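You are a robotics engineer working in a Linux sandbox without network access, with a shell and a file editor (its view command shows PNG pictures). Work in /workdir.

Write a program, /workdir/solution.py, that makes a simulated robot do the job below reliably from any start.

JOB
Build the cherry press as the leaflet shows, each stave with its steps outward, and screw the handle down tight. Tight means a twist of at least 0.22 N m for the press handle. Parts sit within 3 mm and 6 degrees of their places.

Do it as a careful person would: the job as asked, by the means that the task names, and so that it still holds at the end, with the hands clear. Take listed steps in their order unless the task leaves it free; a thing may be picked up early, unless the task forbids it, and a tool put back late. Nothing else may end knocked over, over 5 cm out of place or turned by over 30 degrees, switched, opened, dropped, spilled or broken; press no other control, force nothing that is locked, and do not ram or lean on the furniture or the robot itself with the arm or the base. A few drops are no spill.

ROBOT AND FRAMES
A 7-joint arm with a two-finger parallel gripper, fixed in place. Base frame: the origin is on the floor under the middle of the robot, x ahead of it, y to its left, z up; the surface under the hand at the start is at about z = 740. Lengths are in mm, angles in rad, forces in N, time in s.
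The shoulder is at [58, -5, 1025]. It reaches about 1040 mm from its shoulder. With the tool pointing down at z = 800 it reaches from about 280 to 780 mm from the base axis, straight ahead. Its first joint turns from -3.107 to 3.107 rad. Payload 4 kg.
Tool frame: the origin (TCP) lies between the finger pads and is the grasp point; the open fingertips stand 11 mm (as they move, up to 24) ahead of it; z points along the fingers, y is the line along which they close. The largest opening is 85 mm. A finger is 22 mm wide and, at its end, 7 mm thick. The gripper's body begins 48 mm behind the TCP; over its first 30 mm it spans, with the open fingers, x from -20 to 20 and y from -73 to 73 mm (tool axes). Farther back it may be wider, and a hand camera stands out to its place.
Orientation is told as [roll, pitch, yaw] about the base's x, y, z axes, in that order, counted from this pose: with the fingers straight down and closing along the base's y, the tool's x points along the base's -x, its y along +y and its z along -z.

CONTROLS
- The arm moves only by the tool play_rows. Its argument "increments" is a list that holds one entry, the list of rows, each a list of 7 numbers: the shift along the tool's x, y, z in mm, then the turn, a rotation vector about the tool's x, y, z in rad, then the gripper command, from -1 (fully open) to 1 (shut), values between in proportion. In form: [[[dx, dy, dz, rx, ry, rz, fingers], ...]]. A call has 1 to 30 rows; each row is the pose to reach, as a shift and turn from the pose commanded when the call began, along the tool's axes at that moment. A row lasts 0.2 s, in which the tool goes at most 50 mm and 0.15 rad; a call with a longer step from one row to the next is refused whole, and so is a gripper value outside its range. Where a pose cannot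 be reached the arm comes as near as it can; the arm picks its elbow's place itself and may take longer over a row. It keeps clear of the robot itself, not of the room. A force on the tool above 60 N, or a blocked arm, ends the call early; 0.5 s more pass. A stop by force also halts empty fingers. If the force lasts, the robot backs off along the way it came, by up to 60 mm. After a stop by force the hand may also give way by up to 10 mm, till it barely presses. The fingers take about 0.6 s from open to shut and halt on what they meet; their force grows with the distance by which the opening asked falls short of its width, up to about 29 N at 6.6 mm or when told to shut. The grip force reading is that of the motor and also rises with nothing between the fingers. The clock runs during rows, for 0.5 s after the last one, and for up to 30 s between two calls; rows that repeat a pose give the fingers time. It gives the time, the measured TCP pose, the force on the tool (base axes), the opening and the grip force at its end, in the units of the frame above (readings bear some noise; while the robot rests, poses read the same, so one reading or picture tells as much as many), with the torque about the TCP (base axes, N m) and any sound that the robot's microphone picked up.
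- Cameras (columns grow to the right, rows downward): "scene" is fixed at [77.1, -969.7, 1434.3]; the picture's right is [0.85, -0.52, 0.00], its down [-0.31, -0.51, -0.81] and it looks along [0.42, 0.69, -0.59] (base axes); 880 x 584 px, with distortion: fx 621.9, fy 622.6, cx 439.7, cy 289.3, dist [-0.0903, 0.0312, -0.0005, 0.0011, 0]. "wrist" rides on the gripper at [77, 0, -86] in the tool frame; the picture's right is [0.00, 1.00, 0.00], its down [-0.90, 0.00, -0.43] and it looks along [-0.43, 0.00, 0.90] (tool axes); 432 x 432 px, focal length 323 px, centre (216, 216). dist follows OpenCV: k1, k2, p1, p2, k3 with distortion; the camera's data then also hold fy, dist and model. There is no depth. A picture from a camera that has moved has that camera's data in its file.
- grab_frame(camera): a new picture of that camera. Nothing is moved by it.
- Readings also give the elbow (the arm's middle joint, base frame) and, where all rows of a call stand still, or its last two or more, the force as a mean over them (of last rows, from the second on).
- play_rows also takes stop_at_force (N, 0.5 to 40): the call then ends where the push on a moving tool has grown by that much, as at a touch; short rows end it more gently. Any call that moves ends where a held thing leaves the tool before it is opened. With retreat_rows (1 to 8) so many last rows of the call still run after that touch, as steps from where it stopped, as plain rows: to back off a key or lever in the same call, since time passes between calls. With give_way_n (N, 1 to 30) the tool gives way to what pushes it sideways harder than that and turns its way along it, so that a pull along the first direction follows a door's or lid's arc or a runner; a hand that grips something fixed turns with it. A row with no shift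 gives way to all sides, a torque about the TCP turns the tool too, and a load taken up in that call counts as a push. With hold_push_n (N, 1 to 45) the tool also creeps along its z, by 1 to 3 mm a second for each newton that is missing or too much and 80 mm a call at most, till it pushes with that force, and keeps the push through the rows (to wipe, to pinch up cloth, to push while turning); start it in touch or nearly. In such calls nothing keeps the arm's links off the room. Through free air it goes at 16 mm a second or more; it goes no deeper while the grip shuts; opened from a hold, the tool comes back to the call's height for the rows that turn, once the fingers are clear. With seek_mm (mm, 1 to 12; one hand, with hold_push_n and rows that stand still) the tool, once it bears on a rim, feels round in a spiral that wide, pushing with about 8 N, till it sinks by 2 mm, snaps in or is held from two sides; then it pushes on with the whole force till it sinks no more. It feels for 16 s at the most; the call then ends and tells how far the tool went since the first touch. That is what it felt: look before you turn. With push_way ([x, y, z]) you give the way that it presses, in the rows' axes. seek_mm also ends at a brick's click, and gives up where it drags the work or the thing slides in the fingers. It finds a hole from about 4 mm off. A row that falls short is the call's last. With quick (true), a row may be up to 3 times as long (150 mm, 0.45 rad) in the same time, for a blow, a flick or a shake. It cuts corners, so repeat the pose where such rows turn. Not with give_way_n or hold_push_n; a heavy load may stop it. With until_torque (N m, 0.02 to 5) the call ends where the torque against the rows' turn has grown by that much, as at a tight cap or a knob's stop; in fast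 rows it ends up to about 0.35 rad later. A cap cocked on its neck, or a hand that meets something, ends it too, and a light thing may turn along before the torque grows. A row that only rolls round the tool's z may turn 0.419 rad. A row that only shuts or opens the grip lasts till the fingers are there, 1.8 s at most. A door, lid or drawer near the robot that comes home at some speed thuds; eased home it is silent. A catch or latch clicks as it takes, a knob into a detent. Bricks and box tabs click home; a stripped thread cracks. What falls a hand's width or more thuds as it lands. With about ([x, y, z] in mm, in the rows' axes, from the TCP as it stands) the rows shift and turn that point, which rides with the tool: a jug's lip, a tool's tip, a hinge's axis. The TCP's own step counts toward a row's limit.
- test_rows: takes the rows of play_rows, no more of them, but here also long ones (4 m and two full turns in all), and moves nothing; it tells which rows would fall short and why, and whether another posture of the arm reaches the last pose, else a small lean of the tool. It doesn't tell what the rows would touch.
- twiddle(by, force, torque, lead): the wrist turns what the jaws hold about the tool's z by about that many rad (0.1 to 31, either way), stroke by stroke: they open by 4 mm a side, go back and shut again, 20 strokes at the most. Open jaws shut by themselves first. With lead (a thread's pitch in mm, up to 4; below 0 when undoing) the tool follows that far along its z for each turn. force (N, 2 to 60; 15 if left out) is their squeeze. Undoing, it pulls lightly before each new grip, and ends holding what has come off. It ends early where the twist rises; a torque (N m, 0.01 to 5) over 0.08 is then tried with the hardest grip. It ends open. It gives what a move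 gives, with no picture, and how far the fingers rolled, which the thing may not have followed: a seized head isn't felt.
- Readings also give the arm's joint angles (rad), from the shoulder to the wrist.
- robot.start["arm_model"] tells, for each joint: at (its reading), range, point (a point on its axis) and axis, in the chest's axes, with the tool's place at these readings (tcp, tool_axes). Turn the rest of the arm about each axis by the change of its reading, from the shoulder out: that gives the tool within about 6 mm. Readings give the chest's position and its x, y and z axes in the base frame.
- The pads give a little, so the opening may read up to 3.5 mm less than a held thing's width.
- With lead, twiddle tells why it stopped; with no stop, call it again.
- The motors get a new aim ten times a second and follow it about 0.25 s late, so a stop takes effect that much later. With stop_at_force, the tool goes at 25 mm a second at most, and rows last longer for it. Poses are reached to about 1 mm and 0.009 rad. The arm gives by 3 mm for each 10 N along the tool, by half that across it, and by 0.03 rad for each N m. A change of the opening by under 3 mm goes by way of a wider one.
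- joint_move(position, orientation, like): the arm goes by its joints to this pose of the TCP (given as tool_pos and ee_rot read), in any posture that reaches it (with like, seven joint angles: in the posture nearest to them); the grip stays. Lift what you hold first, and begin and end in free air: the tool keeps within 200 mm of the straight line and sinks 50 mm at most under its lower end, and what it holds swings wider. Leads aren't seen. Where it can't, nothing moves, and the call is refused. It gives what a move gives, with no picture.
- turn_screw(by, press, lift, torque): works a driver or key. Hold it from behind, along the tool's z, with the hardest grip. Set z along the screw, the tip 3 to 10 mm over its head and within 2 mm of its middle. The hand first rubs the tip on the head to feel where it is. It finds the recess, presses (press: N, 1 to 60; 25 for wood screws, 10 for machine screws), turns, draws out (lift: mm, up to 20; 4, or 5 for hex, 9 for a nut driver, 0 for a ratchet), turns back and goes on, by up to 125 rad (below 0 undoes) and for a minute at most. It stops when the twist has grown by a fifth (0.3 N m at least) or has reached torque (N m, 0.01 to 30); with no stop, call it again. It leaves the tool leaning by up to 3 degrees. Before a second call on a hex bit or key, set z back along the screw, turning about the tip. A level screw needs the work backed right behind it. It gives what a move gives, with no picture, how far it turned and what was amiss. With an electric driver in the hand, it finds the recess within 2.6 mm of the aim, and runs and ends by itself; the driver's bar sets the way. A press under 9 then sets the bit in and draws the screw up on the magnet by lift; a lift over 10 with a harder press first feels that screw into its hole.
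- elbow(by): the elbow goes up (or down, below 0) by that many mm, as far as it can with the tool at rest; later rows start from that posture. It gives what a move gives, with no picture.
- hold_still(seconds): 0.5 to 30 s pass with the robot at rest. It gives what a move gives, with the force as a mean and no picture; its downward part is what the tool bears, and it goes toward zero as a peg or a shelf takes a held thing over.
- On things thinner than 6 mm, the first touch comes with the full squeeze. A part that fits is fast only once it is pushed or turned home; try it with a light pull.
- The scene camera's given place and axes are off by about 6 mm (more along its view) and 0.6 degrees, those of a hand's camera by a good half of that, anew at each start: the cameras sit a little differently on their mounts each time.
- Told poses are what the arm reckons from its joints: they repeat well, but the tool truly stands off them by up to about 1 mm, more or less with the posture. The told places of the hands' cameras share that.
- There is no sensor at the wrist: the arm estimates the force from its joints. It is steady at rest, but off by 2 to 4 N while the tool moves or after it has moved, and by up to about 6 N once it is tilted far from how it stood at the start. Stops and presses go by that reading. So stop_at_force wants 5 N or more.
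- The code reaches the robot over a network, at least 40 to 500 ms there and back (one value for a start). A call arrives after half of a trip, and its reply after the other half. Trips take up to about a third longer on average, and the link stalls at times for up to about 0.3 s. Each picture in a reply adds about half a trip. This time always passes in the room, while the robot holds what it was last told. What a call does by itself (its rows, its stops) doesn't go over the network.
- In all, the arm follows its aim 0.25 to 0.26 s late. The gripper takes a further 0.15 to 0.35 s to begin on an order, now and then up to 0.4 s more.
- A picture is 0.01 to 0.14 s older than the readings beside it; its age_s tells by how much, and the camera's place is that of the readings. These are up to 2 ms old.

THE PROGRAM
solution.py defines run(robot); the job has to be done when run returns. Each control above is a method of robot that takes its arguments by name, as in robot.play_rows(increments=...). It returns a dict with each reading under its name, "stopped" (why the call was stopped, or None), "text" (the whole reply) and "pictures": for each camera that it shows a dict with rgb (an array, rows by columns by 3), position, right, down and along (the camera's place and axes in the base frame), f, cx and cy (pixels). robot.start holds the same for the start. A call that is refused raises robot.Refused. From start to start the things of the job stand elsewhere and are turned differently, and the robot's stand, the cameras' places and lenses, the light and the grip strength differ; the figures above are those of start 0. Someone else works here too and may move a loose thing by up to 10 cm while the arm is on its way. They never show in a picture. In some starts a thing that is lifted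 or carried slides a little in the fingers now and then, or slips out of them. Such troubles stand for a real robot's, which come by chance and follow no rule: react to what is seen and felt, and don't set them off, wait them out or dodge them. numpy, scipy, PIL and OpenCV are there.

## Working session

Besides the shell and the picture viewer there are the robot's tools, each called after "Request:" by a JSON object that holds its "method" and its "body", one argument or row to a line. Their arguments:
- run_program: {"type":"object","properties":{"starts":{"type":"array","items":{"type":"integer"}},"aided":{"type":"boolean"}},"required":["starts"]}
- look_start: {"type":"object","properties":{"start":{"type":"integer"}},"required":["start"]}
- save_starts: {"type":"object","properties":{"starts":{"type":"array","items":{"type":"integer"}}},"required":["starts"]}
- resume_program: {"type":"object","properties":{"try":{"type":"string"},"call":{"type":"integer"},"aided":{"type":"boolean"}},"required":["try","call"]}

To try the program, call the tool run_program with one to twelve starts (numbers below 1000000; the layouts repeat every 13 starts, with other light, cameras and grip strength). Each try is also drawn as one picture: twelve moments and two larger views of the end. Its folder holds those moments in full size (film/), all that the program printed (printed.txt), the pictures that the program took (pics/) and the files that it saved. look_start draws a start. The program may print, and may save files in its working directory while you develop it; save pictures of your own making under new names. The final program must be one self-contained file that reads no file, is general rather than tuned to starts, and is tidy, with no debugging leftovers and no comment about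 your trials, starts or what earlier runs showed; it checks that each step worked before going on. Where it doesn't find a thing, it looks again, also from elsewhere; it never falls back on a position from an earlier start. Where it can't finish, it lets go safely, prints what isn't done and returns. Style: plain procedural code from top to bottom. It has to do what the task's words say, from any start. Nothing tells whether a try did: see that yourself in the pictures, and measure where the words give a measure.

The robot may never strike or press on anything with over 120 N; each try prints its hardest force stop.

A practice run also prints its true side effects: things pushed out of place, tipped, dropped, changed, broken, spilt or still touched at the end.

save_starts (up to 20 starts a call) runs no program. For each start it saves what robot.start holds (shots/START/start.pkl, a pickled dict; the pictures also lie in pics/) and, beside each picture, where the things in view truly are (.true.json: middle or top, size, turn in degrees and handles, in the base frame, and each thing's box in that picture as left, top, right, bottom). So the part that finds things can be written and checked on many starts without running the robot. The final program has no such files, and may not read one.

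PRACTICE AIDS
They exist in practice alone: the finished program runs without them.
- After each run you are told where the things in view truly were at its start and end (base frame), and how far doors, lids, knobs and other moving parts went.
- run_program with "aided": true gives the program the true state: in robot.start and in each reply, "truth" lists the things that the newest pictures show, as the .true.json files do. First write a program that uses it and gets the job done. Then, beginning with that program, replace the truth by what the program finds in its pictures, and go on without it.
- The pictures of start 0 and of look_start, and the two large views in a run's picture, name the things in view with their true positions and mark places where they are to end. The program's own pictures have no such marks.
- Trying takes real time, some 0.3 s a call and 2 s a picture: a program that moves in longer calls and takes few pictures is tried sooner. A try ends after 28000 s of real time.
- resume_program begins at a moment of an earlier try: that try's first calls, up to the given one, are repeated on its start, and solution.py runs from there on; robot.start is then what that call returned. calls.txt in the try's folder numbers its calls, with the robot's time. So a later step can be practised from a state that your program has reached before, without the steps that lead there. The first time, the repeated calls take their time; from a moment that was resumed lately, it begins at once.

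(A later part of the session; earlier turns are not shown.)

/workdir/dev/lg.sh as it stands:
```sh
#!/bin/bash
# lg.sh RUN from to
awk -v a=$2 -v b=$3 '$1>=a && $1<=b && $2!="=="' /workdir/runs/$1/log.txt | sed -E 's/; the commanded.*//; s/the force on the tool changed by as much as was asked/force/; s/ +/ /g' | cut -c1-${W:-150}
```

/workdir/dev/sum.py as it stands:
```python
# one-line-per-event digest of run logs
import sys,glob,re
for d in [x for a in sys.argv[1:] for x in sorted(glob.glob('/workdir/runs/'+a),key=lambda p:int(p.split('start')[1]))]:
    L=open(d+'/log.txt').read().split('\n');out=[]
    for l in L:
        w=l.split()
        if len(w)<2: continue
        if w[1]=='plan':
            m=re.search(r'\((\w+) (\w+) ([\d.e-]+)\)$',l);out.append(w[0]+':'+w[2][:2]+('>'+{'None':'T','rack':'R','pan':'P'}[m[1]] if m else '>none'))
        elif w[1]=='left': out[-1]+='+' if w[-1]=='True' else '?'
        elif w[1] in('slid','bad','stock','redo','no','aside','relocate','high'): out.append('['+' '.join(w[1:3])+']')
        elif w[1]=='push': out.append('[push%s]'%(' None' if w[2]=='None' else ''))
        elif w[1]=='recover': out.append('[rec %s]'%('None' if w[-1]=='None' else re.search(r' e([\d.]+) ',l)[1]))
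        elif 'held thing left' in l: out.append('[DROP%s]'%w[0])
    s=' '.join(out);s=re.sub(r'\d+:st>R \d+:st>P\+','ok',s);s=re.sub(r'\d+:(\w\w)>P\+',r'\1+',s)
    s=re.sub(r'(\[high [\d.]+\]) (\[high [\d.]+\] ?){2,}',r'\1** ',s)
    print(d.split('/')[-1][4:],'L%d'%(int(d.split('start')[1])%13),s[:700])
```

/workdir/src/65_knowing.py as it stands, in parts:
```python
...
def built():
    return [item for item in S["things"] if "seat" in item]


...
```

Request:
{"method": "run_program", "body": {
  "starts": [118,119,120,121,122,123,124,125,126,127,128,129],
  "aided": true
}}

```text
start 118: the program ran to its end; ended at 2074 s after 1167 calls; force stops 0; side effects: none; picture: runs/017_start118/film.png
truly, at the start (base frame, mm): cherry press pan middle [689.0, 55.0, 844.0], turned -89.0 degrees; oak stave middle [908.0, 347.0, 749.0], turned -24.0 degrees; oak stave middle [581.0, 319.0, 759.0], turned 160.0 degrees; oak stave middle [685.0, 459.0, 749.0], turned -104.0 degrees; oak stave middle [717.0, 190.0, 749.0], turned -92.0 degrees; oak stave middle [738.0, 495.0, 749.0], turned -109.0 degrees; oak stave middle [578.0, 261.0, 749.0], turned -13.0 degrees; oak stave middle [468.0, 262.0, 749.0], turned -165.0 degrees; oak stave middle [649.0, 223.0, 767.0], turned 171.0 degrees; wide hoop middle [568.0, -169.0, 748.0], turned 2.0 degrees; narrow hoop middle [765.0, -152.0, 748.0], turned -96.0 degrees; pressing plunger middle [701.0, -338.0, 790.0], turned 111.0 degrees; spacer block middle [512.0, 143.0, 748.0], turned -152.0 degrees; spacer block middle [549.0, 445.0, 748.0], turned 69.0 degrees; thrust collar middle [501.0, -38.0, 746.0], turned -72.0 degrees; press handle middle [574.0, -482.0, 756.0], turned -29.0 degrees
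truly, at the end (base frame, mm): cherry press pan middle [689.0, 55.0, 844.0], turned -89.0 degrees; oak stave middle [661.0, 95.0, 844.0], turned 46.0 degrees; oak stave middle [701.0, 113.0, 844.0], turned 1.0 degrees; oak stave middle [663.0, 15.0, 844.0], turned 136.0 degrees; oak stave middle [744.0, 17.0, 844.0], turned -134.0 degrees; oak stave middle [759.0, 58.0, 845.0], turned -89.0 degrees; oak stave middle [742.0, 98.0, 844.0], turned -44.0 degrees; oak stave middle [704.0, -1.0, 845.0], turned -178.0 degrees; oak stave middle [645.0, 54.0, 845.0], turned 91.0 degrees; wide hoop middle [702.0, 57.0, 830.0], turned 91.0 degrees; narrow hoop middle [703.0, 56.0, 875.0], turned -89.0 degrees; pressing plunger middle [703.0, 56.0, 840.0], turned 145.0 degrees; spacer block middle [703.0, 55.0, 898.0], turned -88.0 degrees; spacer block middle [703.0, 55.0, 914.0], turned 1.0 degrees; thrust collar middle [703.0, 56.0, 928.0], turned -68.0 degrees; press handle middle [703.0, 56.0, 950.0], turned 25.0 degrees
The stave slipped out of the fingers.
The stave slipped out of the fingers.
The press is built and its handle is tight.
calls 1163 real 1695 cpu 194

start 119: the program ran to its end; ended at 2239 s after 1078 calls; force stops 0; side effects: none; picture: runs/017_start119/film.png
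truly, at the start (base frame, mm): cherry press pan middle [466.0, 366.0, 844.0], turned -41.0 degrees; oak stave middle [45.0, 483.0, 749.0], turned -71.0 degrees; oak stave middle [579.0, 523.0, 749.0], turned 79.0 degrees; oak stave middle [314.0, 794.0, 749.0], turned 101.0 degrees; oak stave middle [472.0, 590.0, 749.0], turned -30.0 degrees; oak stave middle [121.0, 497.0, 760.0], turned -36.0 degrees; oak stave middle [60.0, 677.0, 749.0], turned 36.0 degrees; oak stave middle [176.0, 349.0, 749.0], turned -70.0 degrees; oak stave middle [473.0, 512.0, 749.0], turned 77.0 degrees; wide hoop middle [542.0, 127.0, 748.0], turned -30.0 degrees; narrow hoop middle [657.0, 263.0, 748.0], turned -46.0 degrees; pressing plunger middle [848.0, 186.0, 790.0], turned -123.0 degrees; spacer block middle [234.0, 447.0, 748.0], turned -38.0 degrees; spacer block middle [125.0, 448.0, 748.0], turned 146.0 degrees; thrust collar middle [326.0, 260.0, 746.0], turned -29.0 degrees; press handle middle [733.0, -18.0, 756.0], turned 97.0 degrees
truly, at the end (base frame, mm): cherry press pan middle [466.0, 366.0, 844.0], turned -41.0 degrees; oak stave middle [512.0, 419.0, 845.0], turned -42.0 degrees; oak stave middle [418.0, 373.0, 844.0], turned 93.0 degrees; oak stave middle [531.0, 380.0, 844.0], turned -87.0 degrees; oak stave middle [517.0, 338.0, 844.0], turned -131.0 degrees; oak stave middle [438.0, 333.0, 845.0], turned 138.0 degrees; oak stave middle [479.0, 320.0, 844.0], turned -177.0 degrees; oak stave middle [472.0, 433.0, 844.0], turned 3.0 degrees; oak stave middle [432.0, 414.0, 844.0], turned 48.0 degrees; wide hoop middle [475.0, 376.0, 830.0], turned -42.0 degrees; narrow hoop middle [476.0, 377.0, 875.0], turned -41.0 degrees; pressing plunger middle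 [476.0, 376.0, 840.0], turned -69.0 degrees; spacer block middle [475.0, 377.0, 898.0], turned -41.0 degrees; spacer block middle [475.0, 376.0, 914.0], turned 49.0 degrees; thrust collar middle [475.0, 377.0, 928.0], turned -42.0 degrees; press handle middle [475.0, 376.0, 950.0], turned 104.0 degrees
The press is built and its handle is tight.
calls 1059 real 1655 cpu 161

start 120: the program ran to its end; ended at 1778 s after 998 calls; force stops 0; side effects: none; picture: runs/017_start120/film.png
truly, at the start (base frame, mm): cherry press pan middle [520.0, 238.0, 844.0], turned -45.0 degrees; oak stave middle [126.0, 344.0, 749.0], turned -108.0 degrees; oak stave middle [618.0, 371.0, 749.0], turned -25.0 degrees; oak stave middle [226.0, 603.0, 749.0], turned -148.0 degrees; oak stave middle [584.0, 484.0, 755.0], turned -147.0 degrees; oak stave middle [283.0, 617.0, 757.0], turned 77.0 degrees; oak stave middle [405.0, 139.0, 749.0], turned -20.0 degrees; oak stave middle [578.0, 444.0, 749.0], turned 150.0 degrees; oak stave middle [576.0, 60.0, 749.0], turned -16.0 degrees; wide hoop middle [663.0, -76.0, 748.0], turned 127.0 degrees; narrow hoop middle [745.0, 135.0, 748.0], turned -126.0 degrees; pressing plunger middle [847.0, 19.0, 790.0], turned 86.0 degrees; spacer block middle [260.0, 259.0, 748.0], turned 11.0 degrees; spacer block middle [144.0, 430.0, 748.0], turned 60.0 degrees; thrust collar middle [370.0, 145.0, 746.0], turned 118.0 degrees; press handle middle [812.0, -188.0, 756.0], turned 120.0 degrees
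truly, at the end (base frame, mm): cherry press pan middle [520.0, 238.0, 844.0], turned -45.0 degrees; oak stave middle [570.0, 207.0, 844.0], turned -135.0 degrees; oak stave middle [490.0, 289.0, 844.0], turned 45.0 degrees; oak stave middle [489.0, 207.0, 845.0], turned 135.0 degrees; oak stave middle [530.0, 191.0, 844.0], turned 180.0 degrees; oak stave middle [571.0, 288.0, 845.0], turned -45.0 degrees; oak stave middle [587.0, 247.0, 844.0], turned -90.0 degrees; oak stave middle [473.0, 248.0, 844.0], turned 90.0 degrees; wide hoop middle [529.0, 248.0, 830.0], turned 135.0 degrees; narrow hoop middle [531.0, 248.0, 875.0], turned -45.0 degrees; pressing plunger middle [530.0, 247.0, 840.0], turned 136.0 degrees; spacer block middle [531.0, 248.0, 914.0], turned 45.0 degrees; spacer block middle [529.0, 248.0, 898.0], turned -45.0 degrees; thrust collar middle [529.0, 248.0, 928.0], turned 122.0 degrees; press handle middle [530.0, 248.0, 950.0], turned 126.0 degrees; stave holder middle [355.0, 434.0, 749.0], turned -47.0 degrees
The press is built and its handle is tight.
calls 995 real 1599 cpu 186

start 121: the program ran to its end; ended at 1723 s after 917 calls; force stops 0; side effects: none; picture: runs/017_start121/film.png
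truly, at the start (base frame, mm): cherry press pan middle [492.0, -40.0, 844.0], turned -90.0 degrees; oak stave middle [616.0, 411.0, 749.0], turned 91.0 degrees; oak stave middle [401.0, 40.0, 749.0], turned -4.0 degrees; oak stave middle [750.0, 158.0, 749.0], turned 5.0 degrees; oak stave middle [668.0, 262.0, 757.0], turned -42.0 degrees; oak stave middle [537.0, 342.0, 759.0], turned 165.0 degrees; oak stave middle [699.0, 183.0, 747.0], turned -169.0 degrees; oak stave middle [322.0, 225.0, 749.0], turned -93.0 degrees; oak stave middle [711.0, -36.0, 749.0], turned -44.0 degrees; wide hoop middle [368.0, -309.0, 748.0], turned -6.0 degrees; narrow hoop middle [569.0, -323.0, 748.0], turned -80.0 degrees; pressing plunger middle [556.0, -559.0, 790.0], turned 53.0 degrees; spacer block middle [321.0, 53.0, 748.0], turned -164.0 degrees; spacer block middle [329.0, 308.0, 748.0], turned 65.0 degrees; thrust collar middle [298.0, -73.0, 746.0], turned 80.0 degrees; press handle middle [412.0, -573.0, 756.0], turned -136.0 degrees
truly, at the end (base frame, mm): cherry press pan middle [492.0, -39.0, 844.0], turned -90.0 degrees; oak stave middle [506.0, 18.0, 845.0], turned 1.0 degrees; oak stave middle [466.0, 2.0, 845.0], turned 45.0 degrees; oak stave middle [564.0, -39.0, 845.0], turned -90.0 degrees; oak stave middle [507.0, -96.0, 844.0], turned -180.0 degrees; oak stave middle [547.0, -79.0, 845.0], turned -135.0 degrees; oak stave middle [449.0, -40.0, 845.0], turned 90.0 degrees; oak stave middle [466.0, -80.0, 844.0], turned 136.0 degrees; wide hoop middle [506.0, -39.0, 830.0], turned 90.0 degrees; narrow hoop middle [506.0, -38.0, 875.0], turned -90.0 degrees; pressing plunger middle [506.0, -39.0, 840.0], turned 134.0 degrees; spacer block middle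 [507.0, -39.0, 914.0], turned -180.0 degrees; spacer block middle [507.0, -39.0, 898.0], turned 90.0 degrees; thrust collar middle [506.0, -39.0, 928.0], turned 94.0 degrees; press handle middle [506.0, -39.0, 950.0], turned -123.0 degrees; stave holder middle [520.0, 221.0, 749.0], turned -90.0 degrees
The stave slipped out of the fingers.
The plunger slipped out of the fingers.
The press is built and its handle is tight.
calls 917 real 1470 cpu 154

start 122: the program ran to its end; ended at 2029 s after 908 calls; force stops 0; side effects: none; picture: runs/017_start122/film.png
truly, at the start (base frame, mm): cherry press pan middle [381.0, -388.0, 844.0], turned -135.0 degrees; oak stave middle [370.0, -271.0, 749.0], turned -58.0 degrees; oak stave middle [644.0, -350.0, 758.0], turned -149.0 degrees; oak stave middle [503.0, -302.0, 761.0], turned 138.0 degrees; oak stave middle [742.0, -330.0, 749.0], turned -80.0 degrees; oak stave middle [411.0, -83.0, 749.0], turned 107.0 degrees; oak stave middle [757.0, -218.0, 749.0], turned 111.0 degrees; oak stave middle [575.0, -450.0, 749.0], turned -114.0 degrees; oak stave middle [258.0, -281.0, 749.0], turned 118.0 degrees; wide hoop middle [145.0, -446.0, 748.0], turned -25.0 degrees; narrow hoop middle [272.0, -589.0, 748.0], turned -137.0 degrees; pressing plunger middle [124.0, -766.0, 790.0], turned -71.0 degrees; spacer block middle [436.0, -153.0, 748.0], turned -132.0 degrees; spacer block middle [581.0, -24.0, 748.0], turned 22.0 degrees; thrust collar middle [368.0, -195.0, 746.0], turned -53.0 degrees; press handle middle [-4.0, -577.0, 756.0], turned 39.0 degrees
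truly, at the end (base frame, mm): cherry press pan middle [381.0, -388.0, 844.0], turned -135.0 degrees; oak stave middle [390.0, -456.0, 844.0], turned 179.0 degrees; oak stave middle [430.0, -439.0, 845.0], turned -136.0 degrees; oak stave middle [350.0, -358.0, 845.0], turned 44.0 degrees; oak stave middle [390.0, -342.0, 844.0], turned 0.0 degrees; oak stave middle [430.0, -358.0, 845.0], turned -45.0 degrees; oak stave middle [334.0, -398.0, 844.0], turned 90.0 degrees; oak stave middle [350.0, -439.0, 844.0], turned 135.0 degrees; wide hoop middle [391.0, -398.0, 830.0], turned 45.0 degrees; narrow hoop middle [390.0, -400.0, 875.0], turned -135.0 degrees; pressing plunger middle [390.0, -399.0, 840.0], turned 4.0 degrees; spacer block middle [390.0, -399.0, 898.0], turned -135.0 degrees; spacer block middle [390.0, -399.0, 914.0], turned -45.0 degrees; thrust collar middle [390.0, -398.0, 928.0], turned -73.0 degrees; press handle middle [390.0, -398.0, 950.0], turned 39.0 degrees; stave holder middle [593.0, -213.0, 749.0], turned -135.0 degrees
The stave slipped out of the fingers.
The stave slipped out of the fingers.
The press is built and its handle is tight.
calls 908 real 1537 cpu 129

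start 123: the program ran to its end; ended at 1719 s after 1001 calls; force stops 0; side effects: none; picture: runs/017_start123/film.png
truly, at the start (base frame, mm): cherry press pan middle [450.0, 379.0, 844.0], turned -45.0 degrees; oak stave middle [437.0, 545.0, 749.0], turned -32.0 degrees; oak stave middle [311.0, 782.0, 749.0], turned 110.0 degrees; oak stave middle [130.0, 711.0, 749.0], turned -43.0 degrees; oak stave middle [325.0, 451.0, 749.0], turned -45.0 degrees; oak stave middle [605.0, 569.0, 749.0], turned 13.0 degrees; oak stave middle [201.0, 401.0, 749.0], turned -92.0 degrees; oak stave middle [206.0, 478.0, 749.0], turned -157.0 degrees; oak stave middle [601.0, 441.0, 752.0], turned -42.0 degrees; wide hoop middle [505.0, 176.0, 748.0], turned -138.0 degrees; narrow hoop middle [739.0, 244.0, 748.0], turned 140.0 degrees; pressing plunger middle [725.0, -78.0, 790.0], turned -123.0 degrees; spacer block middle [323.0, 292.0, 748.0], turned 145.0 degrees; spacer block middle [92.0, 550.0, 748.0], turned -149.0 degrees; thrust collar middle [100.0, 436.0, 746.0], turned 0.0 degrees; press handle middle [622.0, 40.0, 756.0], turned -121.0 degrees
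truly, at the end (base frame, mm): cherry press pan middle [450.0, 379.0, 844.0], turned -45.0 degrees; oak stave middle [500.0, 349.0, 844.0], turned -135.0 degrees; oak stave middle [459.0, 333.0, 844.0], turned -180.0 degrees; oak stave middle [403.0, 389.0, 844.0], turned 90.0 degrees; oak stave middle [499.0, 430.0, 845.0], turned -45.0 degrees; oak stave middle [419.0, 430.0, 844.0], turned 45.0 degrees; oak stave middle [516.0, 390.0, 844.0], turned -90.0 degrees; oak stave middle [459.0, 446.0, 844.0], turned 0.0 degrees; oak stave middle [420.0, 349.0, 845.0], turned 135.0 degrees; wide hoop middle [459.0, 389.0, 830.0], turned -45.0 degrees; narrow hoop middle [459.0, 390.0, 875.0], turned 135.0 degrees; pressing plunger middle [460.0, 390.0, 840.0], turned -51.0 degrees; spacer block middle [460.0, 390.0, 914.0], turned -135.0 degrees; spacer block middle [460.0, 390.0, 898.0], turned 135.0 degrees; thrust collar middle [460.0, 390.0, 928.0], turned -64.0 degrees; press handle middle [459.0, 389.0, 950.0], turned -111.0 degrees
The press is built and its handle is tight.
calls 1000 real 1468 cpu 146

start 124: the program ran to its end; ended at 1739 s after 847 calls; force stops 0; side effects: none; picture: runs/017_start124/film.png
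truly, at the start (base frame, mm): cherry press pan middle [561.0, 282.0, 844.0], turned -138.0 degrees; oak stave middle [366.0, 107.0, 749.0], turned 29.0 degrees; oak stave middle [530.0, 443.0, 747.0], turned 152.0 degrees; oak stave middle [297.0, 267.0, 749.0], turned -91.0 degrees; oak stave middle [146.0, 322.0, 749.0], turned 102.0 degrees; oak stave middle [451.0, 535.0, 747.0], turned -138.0 degrees; oak stave middle [169.0, 517.0, 749.0], turned 45.0 degrees; oak stave middle [575.0, 438.0, 747.0], turned -38.0 degrees; oak stave middle [217.0, 238.0, 749.0], turned 49.0 degrees; wide hoop middle [541.0, 13.0, 748.0], turned -45.0 degrees; narrow hoop middle [707.0, 123.0, 748.0], turned 62.0 degrees; pressing plunger middle [880.0, -20.0, 790.0], turned -166.0 degrees; spacer block middle [407.0, 206.0, 748.0], turned -49.0 degrees; spacer block middle [242.0, 390.0, 748.0], turned -48.0 degrees; thrust collar middle [410.0, 109.0, 746.0], turned 12.0 degrees; press handle middle [805.0, -85.0, 756.0], turned 130.0 degrees
truly, at the end (base frame, mm): cherry press pan middle [561.0, 282.0, 844.0], turned -138.0 degrees; oak stave middle [531.0, 313.0, 845.0], turned 42.0 degrees; oak stave middle [626.0, 268.0, 845.0], turned -92.0 degrees; oak stave middle [513.0, 275.0, 844.0], turned 87.0 degrees; oak stave middle [612.0, 309.0, 844.0], turned -48.0 degrees; oak stave middle [573.0, 328.0, 844.0], turned -4.0 degrees; oak stave middle [607.0, 229.0, 845.0], turned -138.0 degrees; oak stave middle [566.0, 215.0, 844.0], turned 177.0 degrees; oak stave middle [528.0, 233.0, 845.0], turned 132.0 degrees; wide hoop middle [569.0, 271.0, 830.0], turned -138.0 degrees; narrow hoop middle [569.0, 271.0, 875.0], turned 42.0 degrees; pressing plunger middle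 [569.0, 271.0, 840.0], turned -147.0 degrees; spacer block middle [569.0, 271.0, 914.0], turned -48.0 degrees; spacer block middle [570.0, 271.0, 898.0], turned -138.0 degrees; thrust collar middle [569.0, 271.0, 928.0], turned 18.0 degrees; press handle middle [570.0, 271.0, 950.0], turned 124.0 degrees
The press is built and its handle is tight.
calls 846 real 1433 cpu 129

start 125: the program ran to its end; ended at 2217 s after 989 calls; force stops 0; side effects: none; picture: runs/017_start125/film.png
truly, at the start (base frame, mm): cherry press pan middle [535.0, 380.0, 844.0], turned -34.0 degrees; oak stave middle [196.0, 370.0, 749.0], turned 104.0 degrees; oak stave middle [271.0, 286.0, 749.0], turned 66.0 degrees; oak stave middle [431.0, 250.0, 749.0], turned 97.0 degrees; oak stave middle [476.0, 200.0, 749.0], turned -65.0 degrees; oak stave middle [217.0, 487.0, 749.0], turned 49.0 degrees; oak stave middle [433.0, 709.0, 749.0], turned 169.0 degrees; oak stave middle [345.0, 256.0, 749.0], turned 150.0 degrees; oak stave middle [163.0, 627.0, 749.0], turned 95.0 degrees; wide hoop middle [781.0, -33.0, 748.0], turned 30.0 degrees; narrow hoop middle [725.0, 239.0, 748.0], turned -41.0 degrees; pressing plunger middle [962.0, 73.0, 790.0], turned 43.0 degrees; spacer block middle [318.0, 334.0, 748.0], turned 104.0 degrees; spacer block middle [135.0, 444.0, 748.0], turned 76.0 degrees; thrust collar middle [572.0, 121.0, 746.0], turned 32.0 degrees; press handle middle [546.0, 180.0, 756.0], turned 46.0 degrees
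truly, at the end (base frame, mm): cherry press pan middle [535.0, 380.0, 844.0], turned -34.0 degrees; oak stave middle [554.0, 336.0, 844.0], turned -169.0 degrees; oak stave middle [511.0, 345.0, 845.0], turned 146.0 degrees; oak stave middle [576.0, 439.0, 845.0], turned -34.0 degrees; oak stave middle [599.0, 403.0, 844.0], turned -79.0 degrees; oak stave middle [487.0, 381.0, 844.0], turned 100.0 degrees; oak stave middle [496.0, 425.0, 844.0], turned 56.0 degrees; oak stave middle [590.0, 360.0, 844.0], turned -124.0 degrees; oak stave middle [533.0, 448.0, 844.0], turned 11.0 degrees; wide hoop middle [543.0, 392.0, 830.0], turned -34.0 degrees; narrow hoop middle [543.0, 393.0, 875.0], turned -35.0 degrees; pressing plunger middle [544.0, 392.0, 840.0], turned 119.0 degrees; spacer block middle [544.0, 392.0, 898.0], turned 146.0 degrees; spacer block middle [544.0, 391.0, 914.0], turned 56.0 degrees; thrust collar middle [544.0, 392.0, 928.0], turned 62.0 degrees; press handle middle [543.0, 392.0, 950.0], turned 77.0 degrees
The stave slipped out of the fingers.
The stave slipped out of the fingers.
The press is built and its handle is tight.
calls 989 real 1718 cpu 140

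start 126: the program ran to its end; ended at 2143 s after 1161 calls; force stops 0; side effects: none; picture: runs/017_start126/film.png
truly, at the start (base frame, mm): cherry press pan middle [379.0, 450.0, 844.0], turned -45.0 degrees; oak stave middle [-7.0, 567.0, 749.0], turned 27.0 degrees; oak stave middle [270.0, 509.0, 749.0], turned 128.0 degrees; oak stave middle [155.0, 556.0, 749.0], turned 61.0 degrees; oak stave middle [265.0, 817.0, 749.0], turned 3.0 degrees; oak stave middle [81.0, 452.0, 749.0], turned 10.0 degrees; oak stave middle [493.0, 617.0, 749.0], turned 31.0 degrees; oak stave middle [416.0, 763.0, 749.0], turned -109.0 degrees; oak stave middle [176.0, 491.0, 749.0], turned -131.0 degrees; wide hoop middle [434.0, 197.0, 748.0], turned 13.0 degrees; narrow hoop middle [592.0, 368.0, 748.0], turned 47.0 degrees; pressing plunger middle [734.0, 232.0, 790.0], turned -29.0 degrees; spacer block middle [266.0, 327.0, 748.0], turned 158.0 degrees; spacer block middle [17.0, 700.0, 748.0], turned 58.0 degrees; thrust collar middle [193.0, 396.0, 746.0], turned -113.0 degrees; press handle middle [666.0, 99.0, 756.0], turned -47.0 degrees
truly, at the end (base frame, mm): cherry press pan middle [379.0, 450.0, 844.0], turned -45.0 degrees; oak stave middle [348.0, 420.0, 845.0], turned 135.0 degrees; oak stave middle [348.0, 500.0, 844.0], turned 45.0 degrees; oak stave middle [389.0, 517.0, 844.0], turned 0.0 degrees; oak stave middle [429.0, 501.0, 845.0], turned -45.0 degrees; oak stave middle [331.0, 460.0, 844.0], turned 90.0 degrees; oak stave middle [429.0, 420.0, 844.0], turned -135.0 degrees; oak stave middle [446.0, 460.0, 844.0], turned -90.0 degrees; oak stave middle [388.0, 403.0, 844.0], turned 180.0 degrees; wide hoop middle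 [389.0, 459.0, 830.0], turned -45.0 degrees; narrow hoop middle [389.0, 460.0, 875.0], turned 135.0 degrees; pressing plunger middle [388.0, 460.0, 840.0], turned 20.0 degrees; spacer block middle [388.0, 461.0, 898.0], turned 135.0 degrees; spacer block middle [388.0, 461.0, 914.0], turned 45.0 degrees; thrust collar middle [388.0, 460.0, 928.0], turned -122.0 degrees; press handle middle [389.0, 460.0, 950.0], turned -45.0 degrees
The stave slipped out of the fingers.
The stave slipped out of the fingers.
The stave slipped out of the fingers.
The stave slipped out of the fingers.
The collar slipped out of the fingers.
The press is built and its handle is tight.
calls 1158 real 1741 cpu 182

start 127: the program ran to its end; ended at 2438 s after 1277 calls; force stops 0; side effects: none; picture: runs/017_start127/film.png
truly, at the start (base frame, mm): cherry press pan middle [628.0, -110.0, 844.0], turned -49.0 degrees; oak stave middle [932.0, 115.0, 749.0], turned 36.0 degrees; oak stave middle [902.0, -88.0, 749.0], turned 125.0 degrees; oak stave middle [741.0, -224.0, 749.0], turned 133.0 degrees; oak stave middle [942.0, 197.0, 749.0], turned 25.0 degrees; oak stave middle [566.0, 181.0, 749.0], turned -139.0 degrees; oak stave middle [510.0, 129.0, 749.0], turned 15.0 degrees; oak stave middle [639.0, 136.0, 749.0], turned 135.0 degrees; oak stave middle [435.0, -8.0, 749.0], turned 81.0 degrees; wide hoop middle [316.0, -210.0, 748.0], turned 51.0 degrees; narrow hoop middle [503.0, -315.0, 748.0], turned -68.0 degrees; pressing plunger middle [412.0, -479.0, 790.0], turned 147.0 degrees; spacer block middle [589.0, 60.0, 748.0], turned 23.0 degrees; spacer block middle [703.0, 232.0, 748.0], turned 11.0 degrees; thrust collar middle [776.0,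 277.0, 746.0], turned -145.0 degrees; press handle middle [158.0, -418.0, 756.0], turned -12.0 degrees
truly, at the end (base frame, mm): cherry press pan middle [628.0, -110.0, 844.0], turned -49.0 degrees; oak stave middle [635.0, -159.0, 844.0], turned 176.0 degrees; oak stave middle [582.0, -97.0, 844.0], turned 86.0 degrees; oak stave middle [643.0, -45.0, 844.0], turned -3.0 degrees; oak stave middle [695.0, -105.0, 844.0], turned -93.0 degrees; oak stave middle [676.0, -145.0, 844.0], turned -139.0 degrees; oak stave middle [602.0, -58.0, 844.0], turned 41.0 degrees; oak stave middle [681.0, -64.0, 845.0], turned -49.0 degrees; oak stave middle [596.0, -139.0, 845.0], turned 131.0 degrees; wide hoop middle [639.0, -101.0, 830.0], turned 131.0 degrees; narrow hoop middle [638.0, -101.0, 875.0], turned -49.0 degrees; pressing plunger middle [640.0, -101.0, 840.0], turned -169.0 degrees; spacer block middle [639.0, -102.0, 898.0], turned -49.0 degrees; spacer block middle [639.0, -102.0, 914.0], turned 41.0 degrees; thrust collar middle [639.0, -102.0, 928.0], turned 175.0 degrees; press handle middle [639.0, -101.0, 950.0], turned 39.0 degrees
The stave slipped out of the fingers.
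The stave slipped out of the fingers.
The wide hoop slipped out of the fingers.
The collar slipped out of the fingers.
The press is built and its handle is tight.
calls 1269 real 1879 cpu 225

start 128: the program ran to its end; ended at 1651 s after 929 calls; force stops 0; side effects: none; picture: runs/017_start128/film.png
truly, at the start (base frame, mm): cherry press pan middle [486.0, 265.0, 844.0], turned -44.0 degrees; oak stave middle [555.0, 431.0, 749.0], turned -100.0 degrees; oak stave middle [443.0, 409.0, 749.0], turned 113.0 degrees; oak stave middle [160.0, 455.0, 749.0], turned -148.0 degrees; oak stave middle [153.0, 545.0, 754.0], turned -5.0 degrees; oak stave middle [510.0, 501.0, 757.0], turned -84.0 degrees; oak stave middle [487.0, 667.0, 749.0], turned 79.0 degrees; oak stave middle [345.0, 306.0, 749.0], turned 135.0 degrees; oak stave middle [620.0, 386.0, 749.0], turned -87.0 degrees; wide hoop middle [596.0, 73.0, 748.0], turned -50.0 degrees; narrow hoop middle [731.0, 167.0, 748.0], turned 135.0 degrees; pressing plunger middle [827.0, -44.0, 790.0], turned -140.0 degrees; spacer block middle [206.0, 323.0, 748.0], turned 138.0 degrees; spacer block middle [102.0, 413.0, 748.0], turned -79.0 degrees; thrust collar middle [415.0, 104.0, 746.0], turned 79.0 degrees; press handle middle [722.0, -137.0, 756.0], turned 122.0 degrees
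truly, at the end (base frame, mm): cherry press pan middle [486.0, 265.0, 844.0], turned -44.0 degrees; oak stave middle [455.0, 315.0, 844.0], turned 46.0 degrees; oak stave middle [537.0, 236.0, 845.0], turned -134.0 degrees; oak stave middle [496.0, 218.0, 844.0], turned -179.0 degrees; oak stave middle [535.0, 316.0, 845.0], turned -44.0 degrees; oak stave middle [457.0, 234.0, 845.0], turned 136.0 degrees; oak stave middle [553.0, 276.0, 844.0], turned -89.0 degrees; oak stave middle [439.0, 274.0, 844.0], turned 91.0 degrees; wide hoop middle [495.0, 275.0, 830.0], turned -44.0 degrees; narrow hoop middle [496.0, 276.0, 875.0], turned 135.0 degrees; pressing plunger middle [496.0, 276.0, 840.0], turned -59.0 degrees; spacer block middle [496.0, 276.0, 914.0], turned 46.0 degrees; spacer block middle [496.0, 276.0, 898.0], turned -44.0 degrees; thrust collar middle [496.0, 276.0, 928.0], turned 101.0 degrees; press handle middle [496.0, 275.0, 950.0], turned 133.0 degrees; stave holder middle [318.0, 488.0, 749.0], turned -45.0 degrees
The stave slipped out of the fingers.
The block slipped out of the fingers.
The press is built and its handle is tight.
calls 927 real 1472 cpu 158

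start 129: the program ran to its end; ended at 1955 s after 1067 calls; force stops 0; side effects: none; picture: runs/017_start129/film.png
truly, at the start (base frame, mm): cherry press pan middle [549.0, 393.0, 844.0], turned -49.0 degrees; oak stave middle [341.0, 797.0, 749.0], turned 150.0 degrees; oak stave middle [229.0, 392.0, 749.0], turned -117.0 degrees; oak stave middle [419.0, 471.0, 749.0], turned 135.0 degrees; oak stave middle [169.0, 700.0, 756.0], turned -64.0 degrees; oak stave middle [517.0, 701.0, 749.0], turned 117.0 degrees; oak stave middle [128.0, 644.0, 749.0], turned 152.0 degrees; oak stave middle [154.0, 461.0, 749.0], turned -40.0 degrees; oak stave middle [448.0, 227.0, 749.0], turned 111.0 degrees; wide hoop middle [582.0, 126.0, 748.0], turned -49.0 degrees; narrow hoop middle [731.0, 233.0, 748.0], turned 138.0 degrees; pressing plunger middle [915.0, 93.0, 790.0], turned 158.0 degrees; spacer block middle [307.0, 393.0, 748.0], turned -52.0 degrees; spacer block middle [140.0, 521.0, 748.0], turned 68.0 degrees; thrust collar middle [348.0, 278.0, 746.0], turned 72.0 degrees; press handle middle [780.0, -17.0, 756.0], turned -152.0 degrees
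truly, at the end (base frame, mm): cherry press pan middle [550.0, 393.0, 844.0], turned -49.0 degrees; oak stave middle [598.0, 359.0, 844.0], turned -138.0 degrees; oak stave middle [523.0, 445.0, 845.0], turned 41.0 degrees; oak stave middle [504.0, 405.0, 844.0], turned 86.0 degrees; oak stave middle [518.0, 364.0, 845.0], turned 131.0 degrees; oak stave middle [603.0, 439.0, 845.0], turned -48.0 degrees; oak stave middle [617.0, 398.0, 844.0], turned -94.0 degrees; oak stave middle [557.0, 344.0, 844.0], turned 176.0 degrees; wide hoop middle [560.0, 402.0, 830.0], turned -49.0 degrees; narrow hoop middle [561.0, 402.0, 875.0], turned 131.0 degrees; pressing plunger middle [561.0, 402.0, 840.0], turned -160.0 degrees; spacer block middle [561.0, 402.0, 914.0], turned -139.0 degrees; spacer block middle [561.0, 402.0, 898.0], turned -49.0 degrees; thrust collar middle [560.0, 402.0, 928.0], turned 59.0 degrees; press handle middle [560.0, 402.0, 950.0], turned -114.0 degrees; stave holder middle [354.0, 595.0, 749.0], turned -45.0 degrees
The press is built and its handle is tight.
calls 1066 real 1593 cpu 196
```

```bash
cd /workdir; cp -r src /tmp/src_017; cut -c1-200 /tmp/dry.txt | tail -7; python3 dev/sum.py "017_*" | cut -c1-700
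```

```text
L3.pkl 0 OK 71s st>T st>P ok st>T ok ok ok st>T8 ok st>none[585. 484.] [push 1] st>T8 ok st>T ok wi>P na>P pl>P bl>P bl>P co>P ha>T ha>P
L4.pkl 0 OK 62s ok st>T st>P st>T ok st>T10 ok ok st>T ok ok ok wi>P na>P pl>P bl>P bl>P co>P ha>P
L5.pkl 0 OK 52s ok ok ok st>T ok ok ok st>T ok st>T9 ok wi>P na>P pl>P bl>P bl>P co>P ha>P
L6.pkl 0 OK 64s st>T ok ok st>T11 ok st>T10 ok ok ok ok st>T10 ok wi>P na>P pl>P bl>P bl>P co>P ha>P
L7.pkl 0 OK 54s ok ok ok ok ok ok st>none[530. 443.] [push 0] st>T ok st>T8 ok wi>P na>P pl>P bl>P bl>P co>P ha>T ha>P
L8.pkl 0 OK 48s st>T8 ok ok ok ok st>T ok ok ok ok wi>P na>T na>P pl>T pl>P bl>P bl>P co>P ha>P
L9.pkl 0 OK 69s ok ok st>R8 st>P st>T8 ok st>T ok ok st>T9 ok st>none[417. 761.] [push 2] st>T9 ok wi>T wi>P na>P pl>P bl>P bl>P co>P ha>P
start118 L1 44:st>T 68:st>R [slid (0.7] 92:st>P [high 12.9] [relocate pan] [slid (6] [slid (0.7] [high 13.7] [slid (6]+ ok ok ok 316:st>R [aside] 342:st>R [DROP352] [rec 0.94] 364:st>R [aside] 388:st>R [aside] 412:st>R [aside] 436:st>R [aside] 460:st>R [slid (6] st+ 519:st>R [aside] 543:st>none [push] 558:st>T ok 645:st>none [push] 659:st>none [push] 672:st>R [aside] [DROP681] [no entry] [rec 0.93] 693:st>R [aside] 717:st>R ok 791:st>R ok wi+ na+ pl+ 956:bl>P [slid (6]+ bl+ co+ 1031:ha>P
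start119 L2 ok 98:st>R [slid (0.7] st+ 158:st>T ok 242:st>T 265:st>R 290:st>P [slid (0.7] [slid (6]+ 320:st>R [no entry] [no entry] [no entry] [no entry] [no entry] [no entry] [no entry] [no entry] [no entry] 335:st>R [no entry] [no entry] [no entry] [no entry] [no entry] [no entry] [no entry] [no entry] [no entry] [no entry] 347:st>T [no entry] [no entry] [no entry] [no entry] [no entry] [no entry] [no entry] [no entry] [no entry] [no entry] 359:st>R [no entry] [no entry] [no entry] [no entry] [no entry] [no entry] [no entry] [no entry] [no entry] [no entry] 371:st>R [no entry] [no entry] [no entry] [no entry] [no entry] [no entry] [no entry] [no entry] [no entry] [no entry] 383:st>T [no en
start120 L3 49:st>T st+ ok ok 217:st>T ok 295:st>R [slid (6] 317:st>P [slid (6]+ ok 401:st>none [push] 418:st>none [push] 431:st>T ok 509:st>T 533:st>R [slid (0.7] st+ 593:wi>P [slid (3]+ na+ 657:pl>P [slid (6]+ bl+ bl+ 737:co>P [aside] 764:co>P [aside] 788:co>P [aside] co+ 836:ha>T [slid (6] 862:ha>P
start121 L4 ok 102:st>T [slid (0.7] [slid (0.7] [slid (6] st+ 163:st>T 188:st>R [slid (6] st+ 249:st>T 273:st>R [slid (0.7] st+ 327:st>T [DROP336] [no entry] [rec 0.94] 349:st>T ok ok 480:st>R ok ok wi+ na+ 668:pl>P [rec 0.89] pl+ bl+ bl+ co+ 790:ha>P
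start122 L5 ok 99:st>R [rec 0.85] ok ok 229:st>T ok ok 358:st>T ok 434:st>R [DROP443] [rec 0.92] 457:st>T 481:st>R 501:st>P [slid (6]+ 532:st>R [slid (0.7] 555:st>P [slid (6]+ 591:wi>P [slid (6]+ na+ pl+ bl+ bl+ 730:co>P [aside] co+ 778:ha>P [slid (6]
start123 L6 44:st>T [aside] 70:st>T ok 147:st>T ok 226:st>T ok ok 358:st>T ok ok ok ok wi+ na+ pl+ 694:bl>P [slid (6]+ 720:bl>P [aside] 748:bl>P [slid (6]+ 774:co>P [aside] 798:co>P [aside] 823:co>P [aside] co+ 871:ha>P
start124 L7 ok ok ok ok ok ok 357:st>none [push] 370:st>T ok 447:st>T ok wi+ 558:na>P [slid (0.7]+ pl+ 613:bl>P [slid (6]+ bl+ co+ 689:ha>T 715:ha>P
start125 L8 45:st>R [slid (6] st+ ok 149:st>T 173:st>R [DROP185] [rec 0.93] 197:st>R [rec 0.88] 221:st>R 242:st>P [slid (6] [slid (6]+ 271:st>T 296:st>R [slid (6] st+ 352:st>R 373:st>P [slid (6] [high 8.36] [relocate pan] [slid (0.7] [aside] st+ ok 500:st>T 525:st>R 545:st>P [slid (6] [slid (6]+ ok wi+ 671:na>T na+ 728:pl>T pl+ 780:bl>P [slid (6]+ 809:bl>P [slid (6]+ co+ 859:ha>P
start126 L9 ok ok 153:st>T [slid (6] [slid (0.7] ok ok 295:st>T 319:st>R [aside] [slid (6] [slid (0.7] [DROP343] [rec 0.88] 355:st>R [DROP367] [rec 0.85] ok 433:st>R [slid (0.7] st+ 489:st>T 513:st>R [DROP520] [rec 0.90] ok 587:st>none [push] 600:st>none [push] 613:st>none [push] 626:st>T 652:st>R [DROP666] [rec 0.85] 678:st>R 701:st>P [slid (0.7] [slid (0.7] [high 11.6] [relocate pan] [slid (0.7] [slid (0.7] [high 11.6] [slid (0.7] [high 11.9] [slid (6] [slid (0.7] [aside] [slid (6] st+ 805:wi>T wi+ 860:na>P [slid (6]+ pl+ bl+ 941:bl>P [slid (6]+ 966:co>P [DROP976] [rec 0.82] 988:co>P [slid (6]? 1015:ha>P
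start127 L10 43:st>T ok 125:st>T 137:st>R [slid (0.7] st+ ok 245:st>T [DROP255] [rec 0.90] 267:st>T [slid (3] 294:st>R ok 368:st>T [slid (6] ok 452:st>none [push] 466:st>none [push] 479:st>none [push] 492:st>none [push] 507:st>T [DROP518] [rec 0.92] 530:st>T [slid (0.7] 559:st>R [slid (6] [slid (0.7] 584:st>P [slid (6]+ 622:st>none [push] 636:st>none [push] 649:st>T 676:st>R [slid (6] st+ 736:st>T 763:st>R [slid (6] 786:st>R [aside] 818:st>T 843:st>R 865:st>P [slid (6] [slid (6] [aside] [slid (6] st+ 926:wi>P [DROP937] [rec 0.81] wi+ na+ 1008:pl>P [relocate pan] [slid (0.7]+ bl+ bl+ 1096:co>P [DROP1103] [rec 0.90] co+ 1140:ha>P
start128 L11 48:st>T 73:st>R 95:st>P [slid (0.7]+ 124:st>T [DROP134] [rec 0.83] ok 197:st>R [slid (0.7] st+ ok 310:st>R 332:st>P [slid (6] [slid (6]+ ok 416:st>T 440:st>R 462:st>P [slid (0.7]+ 494:st>none [push] 507:st>T ok 591:wi>P [slid (6] [slid (6] [high 47] [relocate pan] [slid (0.7] [slid (6]+ na+ 671:pl>P [slid (6]+ 699:bl>P [DROP707] [rec 0.75] bl+ 746:bl>P [slid (6]+ co+ 795:ha>P
start129 L12 ok 94:st>T 103:st>T ok 182:st>T ok 263:st>T 275:st>R 296:st>P [slid (6]+ ok ok 438:st>T ok 515:st>none [push] 528:st>T 540:st>T 552:st>T 564:st>T [push] 577:st>T 587:st>T 597:st>T 607:st>T [push] 620:st>T ok wi+ 758:na>T na+ pl+ bl+ bl+ 888:co>P [aside] co+ 938:ha>P
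```

View /workdir/runs/017_start127/film.png

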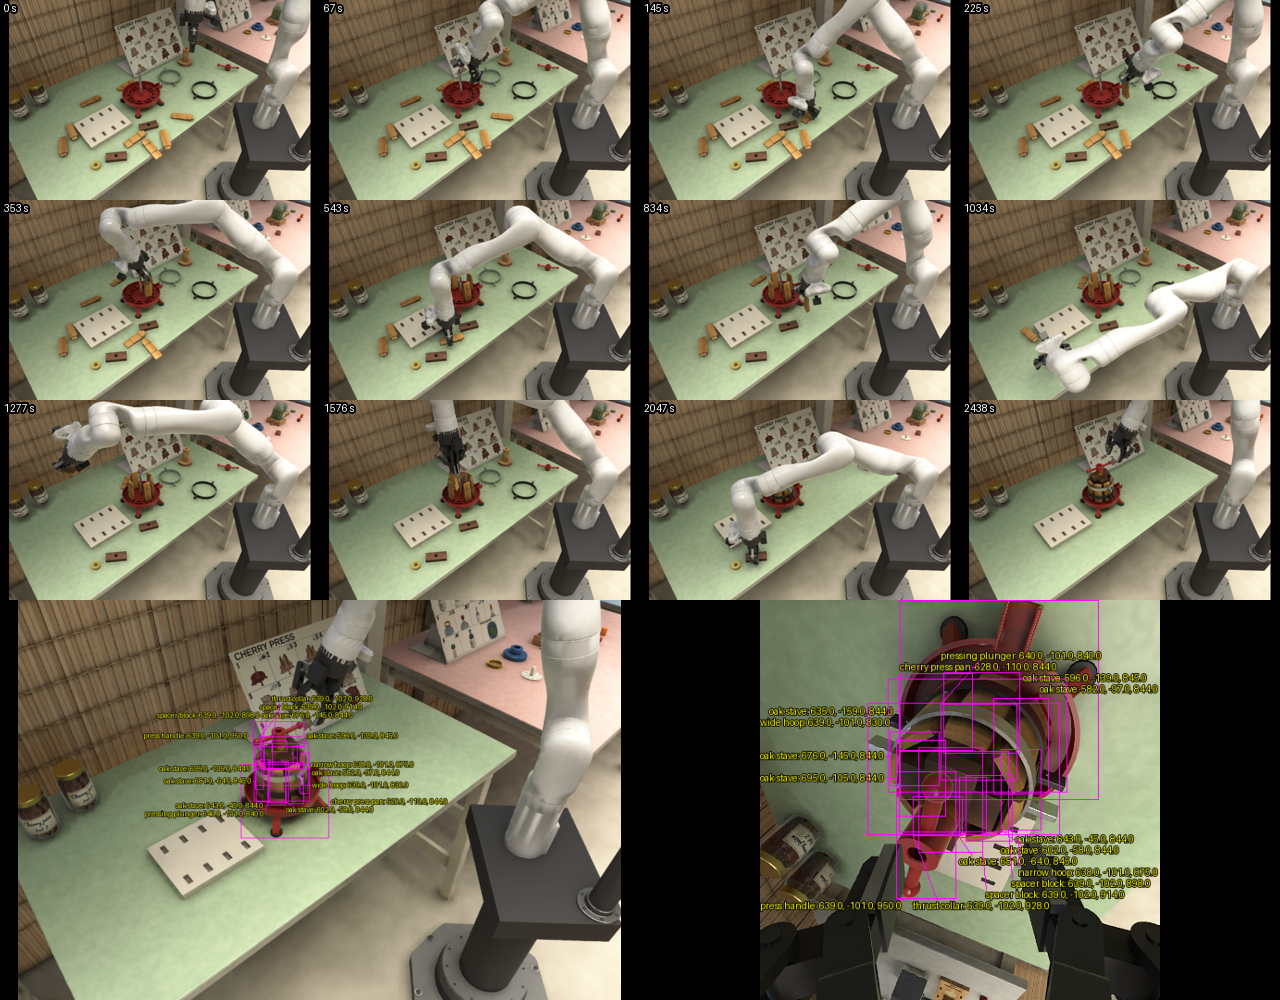

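```bash
cd /workdir
export W=120; dev/lg.sh 017_start118 316 390 | head -24; echo; dev/lg.sh 017_start120 737 790 | head -22; echo; dev/lg.sh 017_start129 515 625 | head -34
```

```text
316 rack 0.882 [-0.2 -0.3 -0. ]
316 plan stave e0.94 at[577. 261. 749.] d[-0.6 -0. -0.3] tilt 90/90 (rack width 4.68)
322 pregrasp 0.938 0.968 [ 0.3 -0. -0. ]
326 hold 0.928 [ 0.1 0. -0.4] [0. 0.3 0. ] 34
326 aside
329 hold 0.924 [ 0. -0. -0.] [ 0. -0. -0.] 34
331 hold 0.932 [-0. 0. 0.] [ 0. -0. 0.] 34
333 down -4 [0.5 0.4 0.1] [0.5, -3.2, 8.7] [0.38, 0.35, 0.3]
334 hold 0.933 [ 0. -0. -0.] [ 0. 0. -0.] 34
342 rack 0.926 [-0. -0. 0.]
342 plan stave e0.93 at[555. 270. 749.] d[-0.8 0.2 -0.3] tilt 90/90 (rack width 4.68)
346 pregrasp 0.943 0.972 [0.2 0.1 0. ]
350 hold 0.917 [ 0.5 0.1 -0.2] [-0.1 0.3 0.2] 34
352 ! joint_move the held thing left the tool
360 recover stave [578.8 288.2 823.7] stave e0.94 at[572. 278. 749.] d[-0.1 0.4 -0.3] tilt 90/90
364 rack 0.86 [ 0.2 -0. 0. ]
364 plan stave e0.93 at[572. 278. 749.] d[-0.1 0.3 -0.3] tilt 90/90 (rack width 4.67)
368 pregrasp 0.936 0.964 [-0.1 0. -0. ]
372 hold 0.915 [ 0.4 0.1 -0.3] [-0.1 0.3 0.1] 34
372 aside
375 hold 0.906 [-0. -0. 0.] [ 0. -0. -0.] 34
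377 hold 0.913 [-0. 0. 0.] [-0. -0. 0.] 34
379 down -4 [0. 0.2 0.2] [0.7, -1.3, 5.8] [0.37, 0.51, 0.31]
380 hold 0.91 [-0. 0. 0.1] [ 0. -0.1 -0. ] 34

737 plan collar e0.86 at[370. 145. 746.] d[-0.2 -0. 0. ] tilt 0/0 (pan rim 0.986)
741 pregrasp 0.852 0.969 [-0. -0.2 0. ]
745 hold 0.872 [ 0.6 -0. -0.3] [ 0. -0.5 -0. ] 33.7
745 aside
751 hold 0.876 [ 0. -0. -0.] [-0. -0. 0.] 33.7
753 hold 0.882 [0. 0. 0.] [ 0. 0. -0.] 33.7
755 ! play_rows stopped in row 5: force
755 down -4 [0.3 0.5 0.5] [0.5, -0.5, 2.4] [0.24, 0.01, 0.08]
756 hold 0.855 [-0.1 -0. 0.1] [-0. 0.4 0. ] 33.7
764 plan collar e0.84 at[523. 50. 746.] d[-0.7 0.5 0. ] tilt 0/0 (pan rim 0.329)
768 pregrasp 0.834 0.911 [ 0.1 -0.1 0. ]
772 hold 0.904 [ 0.6 -0.1 -0.4] [-0.1 -0.8 -0. ] 34.1
772 aside
775 hold 0.9 [-0. 0. -0.] [0. 0.1 0. ] 34.1
777 hold 0.908 [ 0.1 -0. -0.1] [-0. -0. -0.] 34.1
779 down -4 [0.4 0.1 0.7] [0.0, 1.1, 8.3] [-0.16, 0.27, 0.02]
780 hold 0.851 [-0.1 -0. 0.1] [-0. -0.1 -0. ] 34.1
788 plan collar e0.84 at[599. 50. 746.] d[ 0.1 0.5 -0. ] tilt 0/0 (pan rim 0.298)

515 rack 0.811 [0.7 0.3 0. ]
515 plan stave e0.90 at[419. 471. 749.] d[-0.1 -0. -0.3] tilt 90/90 None
515 push (-0.413 [-0.7 -0.7 0. ] 20)
528 rack 0.82 [-0.1 0. 0. ]
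528 plan stave e0.92 at[409. 458. 749.] d[ 0.6 0.6 -0.3] tilt 90/90 (None width 10.9)
532 pregrasp 0.927 0.957 [-0.1 0.1 -0. ]
533 ! play_rows stopped in row 10: force
540 rack 0.865 [-0.1 0.1 0. ]
540 plan stave e0.93 at[408. 457. 749.] d[ 0.4 0.5 -0.3] tilt 90/90 (None width 11)
544 pregrasp 0.93 0.967 [-0.1 -0. 0. ]
545 ! play_rows stopped in row 11: force
552 rack 0.788 [ 0.1 0.3 -0. ]
552 plan stave e0.91 at[409. 457. 749.] d[ 0.6 0.5 -0.3] tilt 90/90 (None width 11.1)
556 pregrasp 0.93 0.973 [-0.3 0.1 0. ]
557 ! play_rows stopped in row 11: force
564 rack 0.842 [0.1 0.3 0. ]
564 plan stave e0.92 at[409. 458. 749.] d[ 0.5 0.6 -0.3] tilt 90/90 (None width 11.3)
564 push (-0.763 [-0.2 -1. 0. ] 20)
577 rack 0.791 [-0.1 -0.2 -0. ]
577 plan stave e0.93 at[400. 443. 749.] d[-0.2 0.4 -0.2] tilt 90/90 (None width 8.36)
580 pregrasp 0.933 0.957 [0. 0.2 0. ]
581 ! play_rows stopped in row 11: force
587 rack 0.758 [-0.1 -0.1 -0. ]
587 plan stave e0.92 at[400. 443. 749.] d[-0.3 0.4 -0.3] tilt 90/90 (None width 8.62)
590 pregrasp 0.923 0.945 [0.1 0. 0. ]
591 ! play_rows stopped in row 11: force
597 rack 0.751 [ 0.2 0.1 -0.1]
597 plan stave e0.91 at[400. 443. 749.] d[-0.1 0.3 -0.3] tilt 90/90 (None width 8.87)
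600 pregrasp 0.928 0.948 [-0.1 0.2 -0. ]
601 ! play_rows stopped in row 11: force
607 plan stave e0.92 at[400. 443. 749.] d[-0. 0.3 -0.3] tilt 90/90 (None width 9.1)
607 push (-0.769 [-0.2 -1. 0. ] 20)
620 plan stave e0.89 at[391. 430. 749.] d[-0.2 0.3 -0.2] tilt 90/90 (None width 8.34)
624 pregrasp 0.874 0.942 [0.1 0. 0. ]
```

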